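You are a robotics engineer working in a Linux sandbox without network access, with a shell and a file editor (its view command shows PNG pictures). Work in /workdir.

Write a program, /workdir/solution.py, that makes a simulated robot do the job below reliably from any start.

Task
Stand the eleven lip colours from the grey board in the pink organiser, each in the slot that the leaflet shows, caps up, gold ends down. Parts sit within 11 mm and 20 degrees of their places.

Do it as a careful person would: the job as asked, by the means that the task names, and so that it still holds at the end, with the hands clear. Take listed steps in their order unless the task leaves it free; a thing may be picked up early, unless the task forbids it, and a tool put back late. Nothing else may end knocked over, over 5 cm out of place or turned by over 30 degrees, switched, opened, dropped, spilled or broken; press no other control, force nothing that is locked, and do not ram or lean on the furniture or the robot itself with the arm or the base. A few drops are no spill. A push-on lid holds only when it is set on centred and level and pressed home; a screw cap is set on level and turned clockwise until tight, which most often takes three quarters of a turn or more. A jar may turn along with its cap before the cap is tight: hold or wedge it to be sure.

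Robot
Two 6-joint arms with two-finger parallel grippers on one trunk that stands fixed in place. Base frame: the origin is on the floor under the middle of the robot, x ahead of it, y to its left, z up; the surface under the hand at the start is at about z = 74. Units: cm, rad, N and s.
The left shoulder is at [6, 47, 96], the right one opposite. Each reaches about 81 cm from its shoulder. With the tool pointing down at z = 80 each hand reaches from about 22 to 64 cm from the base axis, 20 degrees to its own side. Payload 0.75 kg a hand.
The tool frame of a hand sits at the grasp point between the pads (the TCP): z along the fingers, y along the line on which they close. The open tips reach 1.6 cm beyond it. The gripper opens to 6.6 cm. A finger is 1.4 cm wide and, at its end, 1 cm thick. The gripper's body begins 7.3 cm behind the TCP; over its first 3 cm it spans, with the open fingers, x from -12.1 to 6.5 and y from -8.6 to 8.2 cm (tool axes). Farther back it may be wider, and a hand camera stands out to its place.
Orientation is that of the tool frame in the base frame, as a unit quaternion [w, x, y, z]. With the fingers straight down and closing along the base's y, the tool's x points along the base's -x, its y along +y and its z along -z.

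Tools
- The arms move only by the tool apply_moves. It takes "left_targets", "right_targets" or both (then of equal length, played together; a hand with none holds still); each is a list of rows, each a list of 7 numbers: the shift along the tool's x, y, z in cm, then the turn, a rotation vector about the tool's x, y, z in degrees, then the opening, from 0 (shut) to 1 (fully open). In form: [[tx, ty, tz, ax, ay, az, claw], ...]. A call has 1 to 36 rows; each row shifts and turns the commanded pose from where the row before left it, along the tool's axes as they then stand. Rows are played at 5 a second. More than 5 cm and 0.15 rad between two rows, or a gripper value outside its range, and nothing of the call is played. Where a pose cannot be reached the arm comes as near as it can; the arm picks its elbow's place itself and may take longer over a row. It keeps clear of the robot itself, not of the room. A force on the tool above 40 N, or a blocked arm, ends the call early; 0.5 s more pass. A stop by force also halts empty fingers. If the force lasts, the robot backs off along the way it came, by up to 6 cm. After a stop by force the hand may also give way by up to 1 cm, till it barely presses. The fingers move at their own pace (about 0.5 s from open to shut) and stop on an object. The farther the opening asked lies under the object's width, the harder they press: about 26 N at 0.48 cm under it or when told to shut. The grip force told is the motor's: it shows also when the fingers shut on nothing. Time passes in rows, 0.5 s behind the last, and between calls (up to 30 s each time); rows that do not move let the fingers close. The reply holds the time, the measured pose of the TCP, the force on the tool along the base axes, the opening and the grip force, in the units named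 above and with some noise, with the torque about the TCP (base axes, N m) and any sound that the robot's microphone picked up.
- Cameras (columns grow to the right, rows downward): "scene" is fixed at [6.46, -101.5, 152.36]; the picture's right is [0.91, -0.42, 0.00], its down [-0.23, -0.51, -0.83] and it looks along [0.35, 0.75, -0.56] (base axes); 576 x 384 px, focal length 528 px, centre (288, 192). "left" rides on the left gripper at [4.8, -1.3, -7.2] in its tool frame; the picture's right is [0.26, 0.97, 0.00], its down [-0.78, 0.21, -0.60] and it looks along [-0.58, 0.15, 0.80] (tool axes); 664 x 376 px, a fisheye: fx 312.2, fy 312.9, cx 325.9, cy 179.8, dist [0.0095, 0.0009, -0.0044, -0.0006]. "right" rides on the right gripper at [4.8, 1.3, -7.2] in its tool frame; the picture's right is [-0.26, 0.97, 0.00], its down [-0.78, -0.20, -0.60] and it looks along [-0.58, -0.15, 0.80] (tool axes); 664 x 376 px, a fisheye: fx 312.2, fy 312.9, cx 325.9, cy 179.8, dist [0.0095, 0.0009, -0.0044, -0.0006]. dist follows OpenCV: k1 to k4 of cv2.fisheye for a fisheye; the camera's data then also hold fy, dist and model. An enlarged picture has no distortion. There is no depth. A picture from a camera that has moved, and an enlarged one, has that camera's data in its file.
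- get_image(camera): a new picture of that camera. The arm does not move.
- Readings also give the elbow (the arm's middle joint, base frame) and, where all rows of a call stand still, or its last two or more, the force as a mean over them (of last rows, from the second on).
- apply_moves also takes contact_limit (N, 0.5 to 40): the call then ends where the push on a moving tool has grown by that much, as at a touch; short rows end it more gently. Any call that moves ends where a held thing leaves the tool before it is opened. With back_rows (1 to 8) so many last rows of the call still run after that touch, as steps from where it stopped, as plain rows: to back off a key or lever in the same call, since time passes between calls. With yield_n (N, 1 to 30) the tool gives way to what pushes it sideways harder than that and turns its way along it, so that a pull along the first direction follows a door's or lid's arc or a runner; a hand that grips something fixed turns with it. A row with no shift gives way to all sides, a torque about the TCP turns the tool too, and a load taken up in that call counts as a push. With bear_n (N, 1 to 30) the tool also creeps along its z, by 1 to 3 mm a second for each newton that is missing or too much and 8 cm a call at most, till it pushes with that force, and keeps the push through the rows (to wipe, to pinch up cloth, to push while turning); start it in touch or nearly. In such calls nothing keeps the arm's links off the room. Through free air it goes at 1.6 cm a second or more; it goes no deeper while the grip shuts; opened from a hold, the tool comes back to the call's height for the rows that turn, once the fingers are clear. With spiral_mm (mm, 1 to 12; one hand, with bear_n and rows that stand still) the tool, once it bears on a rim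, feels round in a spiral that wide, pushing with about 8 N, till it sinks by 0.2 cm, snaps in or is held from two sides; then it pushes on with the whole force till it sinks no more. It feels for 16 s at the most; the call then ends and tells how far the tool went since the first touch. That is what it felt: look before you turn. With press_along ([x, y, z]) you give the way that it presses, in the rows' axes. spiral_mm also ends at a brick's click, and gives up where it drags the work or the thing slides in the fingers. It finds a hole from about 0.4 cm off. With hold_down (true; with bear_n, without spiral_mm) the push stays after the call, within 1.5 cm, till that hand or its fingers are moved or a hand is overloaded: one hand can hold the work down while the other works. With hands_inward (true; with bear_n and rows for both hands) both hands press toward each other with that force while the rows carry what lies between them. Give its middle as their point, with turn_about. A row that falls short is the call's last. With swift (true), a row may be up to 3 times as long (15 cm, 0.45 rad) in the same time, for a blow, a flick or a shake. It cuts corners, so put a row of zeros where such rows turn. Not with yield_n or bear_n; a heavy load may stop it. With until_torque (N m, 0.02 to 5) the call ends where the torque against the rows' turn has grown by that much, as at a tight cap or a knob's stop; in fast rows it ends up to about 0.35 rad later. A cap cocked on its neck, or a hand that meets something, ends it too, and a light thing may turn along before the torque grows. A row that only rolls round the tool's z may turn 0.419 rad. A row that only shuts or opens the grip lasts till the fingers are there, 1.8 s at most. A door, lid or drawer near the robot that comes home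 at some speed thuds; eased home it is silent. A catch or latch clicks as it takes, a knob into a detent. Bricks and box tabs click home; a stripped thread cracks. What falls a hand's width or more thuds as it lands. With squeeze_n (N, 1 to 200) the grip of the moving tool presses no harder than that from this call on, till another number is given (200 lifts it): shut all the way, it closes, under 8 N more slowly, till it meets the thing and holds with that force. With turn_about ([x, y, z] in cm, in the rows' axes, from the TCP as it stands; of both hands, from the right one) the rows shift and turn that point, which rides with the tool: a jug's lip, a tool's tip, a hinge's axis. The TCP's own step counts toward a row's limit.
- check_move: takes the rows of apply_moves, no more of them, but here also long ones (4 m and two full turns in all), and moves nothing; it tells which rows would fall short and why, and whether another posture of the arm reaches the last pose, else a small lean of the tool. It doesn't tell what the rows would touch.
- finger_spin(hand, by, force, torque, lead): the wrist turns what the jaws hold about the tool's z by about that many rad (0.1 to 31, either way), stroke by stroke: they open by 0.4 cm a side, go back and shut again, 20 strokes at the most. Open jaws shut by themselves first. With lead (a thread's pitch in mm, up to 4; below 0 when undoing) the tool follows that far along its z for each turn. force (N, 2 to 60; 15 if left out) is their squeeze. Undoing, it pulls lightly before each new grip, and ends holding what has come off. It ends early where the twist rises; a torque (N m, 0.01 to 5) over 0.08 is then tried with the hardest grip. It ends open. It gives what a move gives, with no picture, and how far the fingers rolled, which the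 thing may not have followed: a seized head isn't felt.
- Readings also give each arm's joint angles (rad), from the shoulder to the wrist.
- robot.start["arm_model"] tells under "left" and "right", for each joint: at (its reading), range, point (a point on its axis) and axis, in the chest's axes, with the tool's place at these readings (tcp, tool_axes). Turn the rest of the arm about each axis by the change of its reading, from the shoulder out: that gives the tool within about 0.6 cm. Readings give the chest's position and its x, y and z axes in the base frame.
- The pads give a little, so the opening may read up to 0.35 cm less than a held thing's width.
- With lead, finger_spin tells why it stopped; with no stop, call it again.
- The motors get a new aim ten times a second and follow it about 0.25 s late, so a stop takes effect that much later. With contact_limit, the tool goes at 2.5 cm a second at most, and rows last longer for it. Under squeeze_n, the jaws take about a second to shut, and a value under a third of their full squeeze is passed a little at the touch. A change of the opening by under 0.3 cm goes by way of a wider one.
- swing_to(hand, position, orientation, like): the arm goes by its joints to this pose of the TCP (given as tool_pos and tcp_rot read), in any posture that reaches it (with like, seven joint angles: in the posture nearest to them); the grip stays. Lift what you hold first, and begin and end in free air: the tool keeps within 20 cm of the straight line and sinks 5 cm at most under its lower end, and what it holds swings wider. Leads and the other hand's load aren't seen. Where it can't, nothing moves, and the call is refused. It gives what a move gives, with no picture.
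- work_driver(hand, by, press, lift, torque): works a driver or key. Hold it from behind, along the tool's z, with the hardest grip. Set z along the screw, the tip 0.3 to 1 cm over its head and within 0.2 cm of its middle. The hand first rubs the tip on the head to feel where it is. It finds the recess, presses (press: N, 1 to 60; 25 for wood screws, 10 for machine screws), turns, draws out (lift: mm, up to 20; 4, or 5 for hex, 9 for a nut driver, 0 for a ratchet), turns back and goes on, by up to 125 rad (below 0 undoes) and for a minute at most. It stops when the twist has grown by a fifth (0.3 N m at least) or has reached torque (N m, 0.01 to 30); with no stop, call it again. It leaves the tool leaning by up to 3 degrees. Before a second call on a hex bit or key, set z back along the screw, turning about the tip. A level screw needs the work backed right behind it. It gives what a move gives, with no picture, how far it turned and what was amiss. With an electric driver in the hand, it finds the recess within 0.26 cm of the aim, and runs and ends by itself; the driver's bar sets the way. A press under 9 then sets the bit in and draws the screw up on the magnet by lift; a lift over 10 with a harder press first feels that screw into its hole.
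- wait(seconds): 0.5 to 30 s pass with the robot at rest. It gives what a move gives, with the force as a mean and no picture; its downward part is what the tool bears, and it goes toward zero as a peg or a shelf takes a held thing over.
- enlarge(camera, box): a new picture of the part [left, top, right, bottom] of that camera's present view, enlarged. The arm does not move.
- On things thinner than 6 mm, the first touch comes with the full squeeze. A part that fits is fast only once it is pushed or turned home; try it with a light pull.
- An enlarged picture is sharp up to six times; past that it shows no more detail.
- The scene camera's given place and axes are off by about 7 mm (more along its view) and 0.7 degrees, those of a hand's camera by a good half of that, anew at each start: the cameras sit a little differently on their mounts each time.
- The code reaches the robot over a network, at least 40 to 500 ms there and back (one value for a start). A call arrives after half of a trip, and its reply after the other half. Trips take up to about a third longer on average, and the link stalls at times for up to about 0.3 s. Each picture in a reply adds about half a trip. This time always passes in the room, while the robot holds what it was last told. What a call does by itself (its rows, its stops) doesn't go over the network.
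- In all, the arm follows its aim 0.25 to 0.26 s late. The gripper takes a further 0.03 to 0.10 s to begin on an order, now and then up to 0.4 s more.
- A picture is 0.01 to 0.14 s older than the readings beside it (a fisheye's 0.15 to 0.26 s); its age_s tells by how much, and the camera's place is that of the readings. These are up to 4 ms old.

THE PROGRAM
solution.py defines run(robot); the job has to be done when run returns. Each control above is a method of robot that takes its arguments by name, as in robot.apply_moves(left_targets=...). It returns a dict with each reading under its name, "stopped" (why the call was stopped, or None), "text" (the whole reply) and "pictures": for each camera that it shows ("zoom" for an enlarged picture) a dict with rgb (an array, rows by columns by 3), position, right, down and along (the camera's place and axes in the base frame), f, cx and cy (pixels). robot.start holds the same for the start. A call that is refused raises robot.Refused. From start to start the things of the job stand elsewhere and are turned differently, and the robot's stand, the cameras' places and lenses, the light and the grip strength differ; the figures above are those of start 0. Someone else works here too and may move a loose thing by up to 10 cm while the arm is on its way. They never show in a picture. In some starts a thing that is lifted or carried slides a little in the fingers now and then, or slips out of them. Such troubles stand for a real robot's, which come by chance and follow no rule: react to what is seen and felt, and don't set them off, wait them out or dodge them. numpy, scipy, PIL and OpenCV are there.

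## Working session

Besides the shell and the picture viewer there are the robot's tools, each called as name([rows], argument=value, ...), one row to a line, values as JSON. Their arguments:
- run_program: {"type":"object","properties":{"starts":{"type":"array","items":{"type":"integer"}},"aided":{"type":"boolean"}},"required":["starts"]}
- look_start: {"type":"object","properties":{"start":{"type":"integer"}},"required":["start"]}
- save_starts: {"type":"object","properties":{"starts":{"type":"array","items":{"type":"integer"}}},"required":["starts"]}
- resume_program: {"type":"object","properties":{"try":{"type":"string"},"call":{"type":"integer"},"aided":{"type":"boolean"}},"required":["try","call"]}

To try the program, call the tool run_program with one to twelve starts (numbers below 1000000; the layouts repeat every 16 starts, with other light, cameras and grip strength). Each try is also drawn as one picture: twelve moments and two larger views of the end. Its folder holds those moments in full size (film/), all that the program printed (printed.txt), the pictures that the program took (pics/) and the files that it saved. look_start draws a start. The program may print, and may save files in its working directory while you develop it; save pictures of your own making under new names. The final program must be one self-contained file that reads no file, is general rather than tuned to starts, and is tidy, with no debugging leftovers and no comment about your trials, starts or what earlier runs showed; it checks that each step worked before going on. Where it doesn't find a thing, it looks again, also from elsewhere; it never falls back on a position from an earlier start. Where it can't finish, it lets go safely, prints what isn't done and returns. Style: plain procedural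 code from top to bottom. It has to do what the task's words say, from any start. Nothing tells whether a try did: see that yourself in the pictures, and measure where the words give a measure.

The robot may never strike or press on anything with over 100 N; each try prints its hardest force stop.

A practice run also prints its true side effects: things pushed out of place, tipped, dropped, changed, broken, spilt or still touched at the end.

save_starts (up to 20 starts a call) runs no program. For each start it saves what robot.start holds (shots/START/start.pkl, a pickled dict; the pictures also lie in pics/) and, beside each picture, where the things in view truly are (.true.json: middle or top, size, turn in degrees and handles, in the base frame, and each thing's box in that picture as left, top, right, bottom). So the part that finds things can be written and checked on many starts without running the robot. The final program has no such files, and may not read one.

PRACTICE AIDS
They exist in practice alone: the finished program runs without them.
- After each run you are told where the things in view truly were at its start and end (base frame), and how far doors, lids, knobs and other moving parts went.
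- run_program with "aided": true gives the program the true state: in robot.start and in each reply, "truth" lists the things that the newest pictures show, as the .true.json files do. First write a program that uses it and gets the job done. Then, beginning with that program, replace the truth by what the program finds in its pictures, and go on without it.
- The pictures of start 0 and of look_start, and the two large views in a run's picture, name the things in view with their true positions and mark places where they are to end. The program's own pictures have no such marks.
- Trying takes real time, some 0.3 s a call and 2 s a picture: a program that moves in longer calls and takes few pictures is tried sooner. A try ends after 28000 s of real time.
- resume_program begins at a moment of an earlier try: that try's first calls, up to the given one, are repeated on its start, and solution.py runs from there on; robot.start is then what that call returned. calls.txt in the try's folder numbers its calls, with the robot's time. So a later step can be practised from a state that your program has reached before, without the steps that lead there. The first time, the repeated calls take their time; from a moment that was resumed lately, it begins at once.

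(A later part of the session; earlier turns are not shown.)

View /tmp/m.png

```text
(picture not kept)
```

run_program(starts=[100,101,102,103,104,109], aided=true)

```text
start 100: the program crashed; ended at 155 s after 56 calls; force stops 0; side effects: none; picture: runs/010_start100/film.png
truly, at the start (base frame, cm): pink stepped organiser middle [41.8, -0.5, 77.7], turned 133.0 degrees; red lip gloss middle [42.7, -21.1, 75.7], turned -98.0 degrees; yellow lip gloss middle [57.4, 20.1, 75.7], turned -85.0 degrees; purple lip gloss middle [43.3, 9.1, 75.7], turned 80.0 degrees; green lip gloss middle [56.1, -15.9, 75.7], turned 93.0 degrees; blue lip tint middle [55.0, -27.4, 75.7], turned -102.0 degrees; orange lip tint middle [43.4, 20.9, 75.7], turned -102.0 degrees; pink lip tint middle [57.3, 8.3, 75.7], turned -94.0 degrees; teal lip tint middle [41.7, -15.1, 75.7], turned -81.0 degrees; black lipstick middle [43.8, 14.9, 75.8], turned -87.0 degrees; white lipstick middle [40.8, -27.3, 75.8], turned 76.0 degrees; brown lipstick middle [57.0, 14.1, 75.8], turned 99.0 degrees; grey felt board middle [49.4, -3.4, 74.4], turned -92.0 degrees; white washing basket middle [57.5, 44.0, 78.5], turned 180.0 degrees; lilac t-shirt middle [59.8, 44.8, 78.8]
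truly, at the end (base frame, cm): pink stepped organiser middle [41.8, -0.5, 77.7], turned 133.0 degrees; red lip gloss middle [42.7, -21.1, 75.7], turned -98.0 degrees; yellow lip gloss middle [57.4, 20.1, 75.7], turned -85.0 degrees; purple lip gloss middle [43.3, 9.1, 75.7], turned 80.0 degrees; green lip gloss middle [56.1, -15.9, 75.7], turned 93.0 degrees; blue lip tint middle [55.0, -27.4, 75.7], turned -102.0 degrees; orange lip tint middle [43.4, 20.9, 75.7], turned -102.0 degrees; pink lip tint middle [57.3, 8.3, 75.7], turned -94.0 degrees; teal lip tint middle [41.7, -15.1, 75.7], turned -81.0 degrees; black lipstick middle [43.8, 14.9, 75.8], turned -87.0 degrees; white lipstick middle [40.8, -27.3, 75.8], turned 76.0 degrees; brown lipstick middle [57.0, 14.1, 75.8], turned 99.0 degrees; grey felt board middle [49.4, -3.4, 74.4], turned -92.0 degrees; white washing basket middle [57.5, 44.0, 78.5], turned 180.0 degrees; organiser leaflet middle [81.9, 0.0, 87.3], turned -92.0 degrees
Traceback (most recent call last):
  File "solution.py", line 955, in run
    try: _run(_Proxy(robot))
         ~~~~^^^^^^^^^^^^^^^
  File "solution.py", line 907, in run
    calibrate(w, hand)
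    ~~~~~~~~~^^^^^^^^^
  File "solution.py", line 949, in g
    t = _tm.process_time(); out = f(*a, **k); say(name, *show(a, out), f"{_tm.process_time()-t:.1f}s"); return out
                                  ~^^^^^^^^^
  File "solution.py", line 723, in calibrate
    travel(w, hand, visited[-1])
    ~~~~~~^^^^^^^^^^^^^^^^^^^^^^
  File "solution.py", line 406, in travel
    return follow(w, hand, best[1][1:])
  File "solution.py", line 332, in follow
    reply = note(w, w["robot"].apply_moves(**{hand + "_targets": rows[first:first + 36]}))
                    ~~~~~~~~~~~~~~~~~~~~~~^^^^^^^^^^^^^^^^^^^^^^^^^^^^^^^^^^^^^^^^^^^^^^^
  File "solution.py", line 928, in call
    try: out = getattr(s.r, name)(**k)
               ~~~~~~~~~~~~~~~~~~^^^^^
Refused: row 15 steps farther than a row can; nothing moved

start 101: the program crashed; ended at 28 s after 13 calls; force stops 0; side effects: none; picture: runs/010_start101/film.png
truly, at the start (base frame, cm): pink stepped organiser middle [41.9, -1.2, 77.7], turned 32.0 degrees; red lip gloss middle [48.1, -20.2, 75.7], turned -94.0 degrees; yellow lip gloss middle [59.5, 22.1, 75.7], turned -81.0 degrees; purple lip gloss middle [46.4, 10.0, 75.7], turned 84.0 degrees; green lip gloss middle [61.1, -13.9, 75.7], turned 97.0 degrees; blue lip tint middle [60.9, -25.5, 75.7], turned -98.0 degrees; orange lip tint middle [45.5, 21.8, 75.7], turned -98.0 degrees; pink lip tint middle [60.4, 10.3, 75.7], turned -90.0 degrees; teal lip tint middle [46.7, -14.2, 75.7], turned -77.0 degrees; black lipstick middle [46.4, 15.8, 75.8], turned -83.0 degrees; white lipstick middle [46.8, -26.5, 75.8], turned 80.0 degrees; brown lipstick middle [59.6, 16.1, 75.8], turned 103.0 degrees; grey felt board middle [53.4, -2.0,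 74.4], turned -88.0 degrees; white washing basket middle [62.5, 44.0, 78.5], turned -180.0 degrees; lilac t-shirt middle [64.7, 44.8, 78.8]
truly, at the end (base frame, cm): pink stepped organiser middle [41.9, -1.2, 77.7], turned 32.0 degrees; red lip gloss middle [48.1, -20.2, 75.7], turned -94.0 degrees; yellow lip gloss middle [59.5, 22.1, 75.7], turned -81.0 degrees; purple lip gloss middle [46.4, 10.0, 75.7], turned 84.0 degrees; green lip gloss middle [61.1, -13.9, 75.7], turned 97.0 degrees; blue lip tint middle [60.9, -25.5, 75.7], turned -98.0 degrees; orange lip tint middle [45.5, 21.8, 75.7], turned -98.0 degrees; pink lip tint middle [60.4, 10.3, 75.7], turned -90.0 degrees; teal lip tint middle [46.7, -14.2, 75.7], turned -77.0 degrees; black lipstick middle [46.4, 15.8, 75.8], turned -83.0 degrees; white lipstick middle [46.8, -26.5, 75.8], turned 80.0 degrees; brown lipstick middle [59.6, 16.1, 75.8], turned 103.0 degrees; grey felt board middle [53.4, -2.0, 74.4], turned -88.0 degrees
Traceback (most recent call last):
  File "solution.py", line 955, in run
    try: _run(_Proxy(robot))
         ~~~~^^^^^^^^^^^^^^^
  File "solution.py", line 907, in run
    calibrate(w, hand)
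    ~~~~~~~~~^^^^^^^^^
  File "solution.py", line 949, in g
    t = _tm.process_time(); out = f(*a, **k); say(name, *show(a, out), f"{_tm.process_time()-t:.1f}s"); return out
                                  ~^^^^^^^^^
  File "solution.py", line 723, in calibrate
    travel(w, hand, visited[-1])
    ~~~~~~^^^^^^^^^^^^^^^^^^^^^^
  File "solution.py", line 406, in travel
    return follow(w, hand, best[1][1:])
  File "solution.py", line 332, in follow
    reply = note(w, w["robot"].apply_moves(**{hand + "_targets": rows[first:first + 36]}))
                    ~~~~~~~~~~~~~~~~~~~~~~^^^^^^^^^^^^^^^^^^^^^^^^^^^^^^^^^^^^^^^^^^^^^^^
  File "solution.py", line 928, in call
    try: out = getattr(s.r, name)(**k)
               ~~~~~~~~~~~~~~~~~~^^^^^
Refused: row 16 steps farther than a row can; nothing moved

start 102: the program crashed; ended at 32 s after 15 calls; force stops 0; side effects: none; picture: runs/010_start102/film.png
truly, at the start (base frame, cm): pink stepped organiser middle [46.3, -10.7, 77.7], turned -150.0 degrees; red lip gloss middle [37.1, -31.0, 75.7], turned -93.0 degrees; yellow lip gloss middle [48.0, 11.3, 75.7], turned -80.0 degrees; purple lip gloss middle [35.0, -0.9, 75.7], turned 85.0 degrees; green lip gloss middle [50.0, -24.6, 75.7], turned 98.0 degrees; blue lip tint middle [49.9, -36.2, 75.7], turned -97.0 degrees; orange lip tint middle [34.0, 10.9, 75.7], turned -97.0 degrees; pink lip tint middle [49.0, -0.4, 75.7], turned -89.0 degrees; teal lip tint middle [35.6, -25.1, 75.7], turned -76.0 degrees; black lipstick middle [34.9, 4.9, 75.8], turned -82.0 degrees; white lipstick middle [35.8, -37.4, 75.8], turned 81.0 degrees; brown lipstick middle [48.1, 5.3, 75.8], turned 104.0 degrees; grey felt board middle [42.2, -12.8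, 74.4], turned -87.0 degrees; lilac t-shirt middle [54.8, 34.8, 78.8]; white washing basket middle [52.5, 34.0, 78.5], turned 180.0 degrees
truly, at the end (base frame, cm): pink stepped organiser middle [46.3, -10.7, 77.7], turned -150.0 degrees; red lip gloss middle [37.1, -31.0, 75.7], turned -93.0 degrees; yellow lip gloss middle [48.0, 11.3, 75.7], turned -80.0 degrees; purple lip gloss middle [35.0, -0.9, 75.7], turned 85.0 degrees; green lip gloss middle [50.0, -24.6, 75.7], turned 98.0 degrees; blue lip tint middle [49.9, -36.2, 75.7], turned -97.0 degrees; orange lip tint middle [34.0, 10.9, 75.7], turned -97.0 degrees; pink lip tint middle [49.0, -0.4, 75.7], turned -89.0 degrees; teal lip tint middle [35.6, -25.1, 75.7], turned -76.0 degrees; black lipstick middle [34.9, 4.9, 75.8], turned -82.0 degrees; white lipstick middle [35.8, -37.4, 75.8], turned 81.0 degrees; brown lipstick middle [48.1, 5.3, 75.8], turned 104.0 degrees; grey felt board middle [42.2, -12.8, 74.4], turned -87.0 degrees; organiser leaflet middle [75.3, -13.7, 87.3], turned -94.0 degrees; white washing basket middle [52.5, 34.0, 78.5], turned 180.0 degrees; lilac t-shirt middle [54.8, 34.8, 78.8]
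Traceback (most recent call last):
  File "solution.py", line 955, in run
    try: _run(_Proxy(robot))
         ~~~~^^^^^^^^^^^^^^^
  File "solution.py", line 907, in run
    calibrate(w, hand)
    ~~~~~~~~~^^^^^^^^^
  File "solution.py", line 949, in g
    t = _tm.process_time(); out = f(*a, **k); say(name, *show(a, out), f"{_tm.process_time()-t:.1f}s"); return out
                                  ~^^^^^^^^^
  File "solution.py", line 723, in calibrate
    travel(w, hand, visited[-1])
    ~~~~~~^^^^^^^^^^^^^^^^^^^^^^
  File "solution.py", line 406, in travel
    return follow(w, hand, best[1][1:])
  File "solution.py", line 332, in follow
    reply = note(w, w["robot"].apply_moves(**{hand + "_targets": rows[first:first + 36]}))
                    ~~~~~~~~~~~~~~~~~~~~~~^^^^^^^^^^^^^^^^^^^^^^^^^^^^^^^^^^^^^^^^^^^^^^^
  File "solution.py", line 928, in call
    try: out = getattr(s.r, name)(**k)
               ~~~~~~~~~~~~~~~~~~^^^^^
Refused: row 2 steps farther than a row can; nothing moved

start 103: the program ran to its end; ended at 140 s after 55 calls; force stops 0; side effects: none; picture: runs/010_start103/film.png
truly, at the start (base frame, cm): pink stepped organiser middle [48.5, -3.7, 77.7], turned -15.0 degrees; red lip gloss middle [45.5, -19.0, 75.7], turned -97.0 degrees; yellow lip gloss middle [59.1, 22.6, 75.7], turned -84.0 degrees; purple lip gloss middle [45.4, 11.2, 75.7], turned 81.0 degrees; green lip gloss middle [58.8, -13.4, 75.7], turned 94.0 degrees; blue lip tint middle [58.0, -25.0, 75.7], turned -101.0 degrees; orange lip tint middle [45.1, 23.0, 75.7], turned -101.0 degrees; pink lip tint middle [59.3, 10.8, 75.7], turned -93.0 degrees; teal lip tint middle [44.4, -13.0, 75.7], turned -80.0 degrees; black lipstick middle [45.6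, 17.0, 75.8], turned -86.0 degrees; white lipstick middle [43.8, -25.3, 75.8], turned 77.0 degrees; brown lipstick middle [58.8, 16.6, 75.8], turned 100.0 degrees; grey felt board middle [51.8, -1.1, 74.4], turned -91.0 degrees; white washing basket middle [62.5, 44.0, 78.5], turned 180.0 degrees; lilac t-shirt middle [64.8, 44.8, 78.8]
truly, at the end (base frame, cm): pink stepped organiser middle [48.5, -3.7, 77.7], turned -15.0 degrees; red lip gloss middle [45.5, -19.0, 75.7], turned -97.0 degrees; yellow lip gloss middle [59.1, 22.6, 75.7], turned -84.0 degrees; purple lip gloss middle [45.4, 11.2, 75.7], turned 81.0 degrees; green lip gloss middle [58.8, -13.4, 75.7], turned 94.0 degrees; blue lip tint middle [58.0, -25.0, 75.7], turned -101.0 degrees; orange lip tint middle [45.1, 23.0, 75.7], turned -101.0 degrees; pink lip tint middle [59.3, 10.8, 75.7], turned -93.0 degrees; teal lip tint middle [44.4, -13.0, 75.7], turned -80.0 degrees; black lipstick middle [45.6, 17.0, 75.8], turned -86.0 degrees; white lipstick middle [43.8, -25.3, 75.8], turned 77.0 degrees; brown lipstick middle [58.8, 16.6, 75.8], turned 100.0 degrees; grey felt board middle [51.8, -1.1, 74.4], turned -91.0 degrees; lilac t-shirt middle [64.8, 44.8, 78.8]; white washing basket middle [62.5, 44.0, 78.5], turned 180.0 degrees; organiser leaflet middle [84.1, 3.3, 87.3], turned -107.0 degrees
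[48.22 -3.04 75.08] 345.5834672987564

start 104: the program ran to its end; ended at 165 s after 55 calls; force stops 0; side effects: none; picture: runs/010_start104/film.png
truly, at the start (base frame, cm): pink stepped organiser middle [55.3, -12.6, 77.7], turned -4.0 degrees; red lip gloss middle [36.7, -30.2, 75.7], turned -99.0 degrees; yellow lip gloss middle [51.6, 11.0, 75.7], turned -86.0 degrees; purple lip gloss middle [37.5, 0.0, 75.7], turned 79.0 degrees; green lip gloss middle [50.2, -25.0, 75.7], turned 92.0 degrees; blue lip tint middle [49.1, -36.5, 75.7], turned -103.0 degrees; orange lip tint middle [37.6, 11.8, 75.7], turned -103.0 degrees; pink lip tint middle [51.4, -0.8, 75.7], turned -95.0 degrees; teal lip tint middle [35.8, -24.1, 75.7], turned -82.0 degrees; black lipstick middle [37.9, 5.8, 75.8], turned -88.0 degrees; white lipstick middle [34.9, -36.4, 75.8], turned 75.0 degrees; brown lipstick middle [51.1, 5.0, 75.8], turned 98.0 degrees; grey felt board middle [43.5, -12.5, 74.4], turned -93.0 degrees; white washing basket middle [52.5, 34.0, 78.5], turned 180.0 degrees; lilac t-shirt middle [54.8, 34.8, 78.8]
truly, at the end (base frame, cm): pink stepped organiser middle [55.3, -12.6, 77.7], turned -4.0 degrees; red lip gloss middle [36.7, -30.2, 75.7], turned -99.0 degrees; yellow lip gloss middle [51.6, 11.0, 75.7], turned -86.0 degrees; purple lip gloss middle [37.5, 0.0, 75.7], turned 79.0 degrees; green lip gloss middle [50.2, -25.0, 75.7], turned 92.0 degrees; blue lip tint middle [49.1, -36.5, 75.7], turned -103.0 degrees; orange lip tint middle [37.6, 11.8, 75.7], turned -103.0 degrees; pink lip tint middle [51.4, -0.8, 75.7], turned -95.0 degrees; teal lip tint middle [35.8, -24.1, 75.7], turned -82.0 degrees; black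 lipstick middle [37.9, 5.8, 75.8], turned -88.0 degrees; white lipstick middle [34.9, -36.4, 75.8], turned 75.0 degrees; brown lipstick middle [51.1, 5.0, 75.8], turned 98.0 degrees; lilac t-shirt middle [54.8, 34.8, 78.8]; white washing basket middle [52.5, 34.0, 78.5], turned 180.0 degrees; grey felt board middle [43.5, -12.5, 74.4], turned -93.0 degrees; jar candle middle [87.5, 41.0, 78.5], turned -100.0 degrees
[ 55.49 -12.57  74.72] 356.02049068736676

start 109: the program crashed; ended at 52 s after 20 calls; force stops 0; side effects: none; picture: runs/010_start109/film.png
truly, at the start (base frame, cm): pink stepped organiser middle [43.0, -7.9, 77.7], turned -21.0 degrees; red lip gloss middle [46.6, -27.3, 75.7], turned -97.0 degrees; yellow lip gloss middle [60.7, 14.1, 75.7], turned -84.0 degrees; purple lip gloss middle [46.8, 2.9, 75.7], turned 81.0 degrees; green lip gloss middle [60.0, -21.9, 75.7], turned 94.0 degrees; blue lip tint middle [59.1, -33.4, 75.7], turned -101.0 degrees; orange lip tint middle [46.7, 14.7, 75.7], turned -101.0 degrees; pink lip tint middle [60.8, 2.3, 75.7], turned -93.0 degrees; teal lip tint middle [45.6, -21.3, 75.7], turned -80.0 degrees; black lipstick middle [47.2, 8.7, 75.8], turned -86.0 degrees; white lipstick middle [44.9, -33.6, 75.8], turned 77.0 degrees; brown lipstick middle [60.4, 8.1, 75.8], turned 100.0 degrees; grey felt board middle [53.1, -9.5, 74.4], turned -91.0 degrees
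truly, at the end (base frame, cm): pink stepped organiser middle [43.0, -7.9, 77.7], turned -21.0 degrees; red lip gloss middle [46.6, -27.3, 75.7], turned -97.0 degrees; yellow lip gloss middle [60.7, 14.1, 75.7], turned -84.0 degrees; purple lip gloss middle [46.8, 2.9, 75.7], turned 81.0 degrees; green lip gloss middle [60.0, -21.9, 75.7], turned 94.0 degrees; blue lip tint middle [59.1, -33.4, 75.7], turned -101.0 degrees; orange lip tint middle [46.7, 14.7, 75.7], turned -101.0 degrees; pink lip tint middle [60.8, 2.3, 75.7], turned -93.0 degrees; teal lip tint middle [45.6, -21.3, 75.7], turned -80.0 degrees; black lipstick middle [47.2, 8.7, 75.8], turned -86.0 degrees; white lipstick middle [44.9, -33.6, 75.8], turned 77.0 degrees; brown lipstick middle [60.4, 8.1, 75.8], turned 100.0 degrees; grey felt board middle [53.1, -9.5, 74.4], turned -91.0 degrees
Traceback (most recent call last):
  File "solution.py", line 955, in run
    try: _run(_Proxy(robot))
         ~~~~^^^^^^^^^^^^^^^
  File "solution.py", line 907, in run
    calibrate(w, hand)
    ~~~~~~~~~^^^^^^^^^
  File "solution.py", line 949, in g
    t = _tm.process_time(); out = f(*a, **k); say(name, *show(a, out), f"{_tm.process_time()-t:.1f}s"); return out
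                                  ~^^^^^^^^^
  File "solution.py", line 723, in calibrate
    travel(w, hand, visited[-1])
    ~~~~~~^^^^^^^^^^^^^^^^^^^^^^
  File "solution.py", line 406, in travel
    return follow(w, hand, best[1][1:])
  File "solution.py", line 332, in follow
    reply = note(w, w["robot"].apply_moves(**{hand + "_targets": rows[first:first + 36]}))
                    ~~~~~~~~~~~~~~~~~~~~~~^^^^^^^^^^^^^^^^^^^^^^^^^^^^^^^^^^^^^^^^^^^^^^^
  File "solution.py", line 928, in call
    try: out = getattr(s.r, name)(**k)
               ~~~~~~~~~~~~~~~~~~^^^^^
Refused: row 19 steps farther than a row can; nothing moved
```

```bash
cd /workdir; for d in runs/01[0-5]*; do echo $d; grep -E "calibrate|SHORT|STOP|located" $d/log.txt | cut -c1-150; grep fit_org $d/log.txt | awk '{printf "%s ",$3}'; echo; done
```

```text
runs/010_start100
[21] located True
[43] calibrate right True [-0.92 -0.2   0.23  3.77 -0.79 -6.33 -0.22  0.18 -0.22] [-0.16  0.09 -0.01] 7.7s
0.6 0.26 0.28 0.29 0.39 0.34 0.2 0.34 0.31 0.48 0.32 0.34 0.03 0.03 0.06 0.05 0.03 0.08 0.04 0.06 0.67 0.44 0.25 0.33 0.68 0.34 0.3 0.29 0.85 0.12 0.2 0.08 0.05 0.15 0.24 0.06 0.03 0.06 0.0 0.49 0.97 0.67 0.95 0.95 0.97 0.92 0.9 
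runs/010_start101
[7] located True
0.9 0.32 0.33 0.33 0.9 0.32 0.32 0.13 0.85 0.95 
runs/010_start102
[7] located True
0.87 0.32 0.34 0.31 0.89 0.33 0.13 0.31 0.97 0.97 0.97 
runs/010_start103
[7] located True
[22] calibrate right True [-0.24 -1.19  1.31  0.32  0.92  2.16 -0.17  0.02  0.18] [0.65 0.05 0.22] 1.6s
[49] calibrate left True [ 0.39  0.63 -0.8  -1.23  1.28  1.8  -0.89  0.5   0.09] [ 0.41  0.2  -0.27] 21.9s
0.88 0.36 0.37 0.3 0.9 0.24 0.33 0.08 0.94 0.97 0.95 0.95 0.91 0.94 0.97 0.95 0.92 0.06 0.23 0.0 0.27 0.07 0.15 0.66 0.12 0.38 0.08 0.12 0.87 0.26 0.39 0.07 0.08 0.32 0.08 0.14 0.06 0.53 0.08 0.75 0.23 0.26 0.07 0.1 0.81 0.16 0.11 0.06 
runs/010_start104
[7] located True
[24] calibrate right True [-0.31 -0.02  0.14  0.82 -0.69 -2.46  0.14 -0.05 -0.  ] [ 0.23 -0.59  0.37] 1.8s
[49] calibrate left True [ 0.37  0.2  -0.62 -0.82  0.13  0.49 -0.17 -0.03 -0.09] [ 0.41  0.11 -0.24] 2.0s
0.92 0.12 0.15 0.29 0.92 0.36 0.27 0.19 0.94 0.97 0.94 0.97 0.97 0.9 0.97 0.97 0.95 0.96 0.76 0.94 0.77 0.74 
runs/010_start109
[7] located True
0.81 0.32 0.28 0.08 0.85 0.27 0.15 0.24 0.21 0.73 0.2 0.18 0.15 0.95 0.19 0.95 0.27 0.3 0.27 0.92 0.92 
```

```bash
cd /workdir; ls -la; ls src dev tools runs; wc -l src/*.py dev/*.py tools/*
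```

```text
total 88
drwxr-xr-x 10 agent agent  4096 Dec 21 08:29 .
drwxr-xr-x 22 root  root   4096 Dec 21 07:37 ..
drwxr-xr-x  2 agent agent  4096 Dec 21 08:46 dev
drwxr-xr-x  2 agent agent  4096 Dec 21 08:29 old
drwxr-xr-x  2 agent agent  4096 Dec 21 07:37 pics
drwxr-xr-x 16 agent agent  4096 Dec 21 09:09 runs
drwxr-xr-x 18 agent agent  4096 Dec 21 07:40 shots
-rw-r--r--  1 agent agent 44010 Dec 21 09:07 solution.py
drwxr-xr-x  2 agent agent  4096 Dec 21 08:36 src
drwxr-xr-x  3 agent agent  4096 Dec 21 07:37 start0
drwxr-xr-x  2 agent agent  4096 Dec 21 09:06 tools
dev:
hook.py
t_phys.py
t_survey.py

runs:
002_start1
003_start1
004_start8
005_start9
006_start9
007_start9
008_start1
009_start3
010_start100
010_start101
010_start102
010_start103
010_start104
010_start109

src:
a_kin.py
b_parts.py
c_move.py
d_cam.py
e_org.py
g_plan.py
y_start.py

tools:
build.sh
fit1.py
fit2.py
fric.py
lib.py
mont.py
offplan.py
pics.py
probe_base.py
  115 src/a_kin.py
  151 src/b_parts.py
  150 src/c_move.py
  121 src/d_cam.py
  191 src/e_org.py
  155 src/g_plan.py
   16 src/y_start.py
   45 dev/hook.py
   92 dev/t_phys.py
   14 dev/t_survey.py
    5 tools/build.sh
   68 tools/fit1.py
   34 tools/fit2.py
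   23 tools/fric.py
   21 tools/lib.py
   12 tools/mont.py
   39 tools/offplan.py
    7 tools/pics.py
   82 tools/probe_base.py
 1341 total
```

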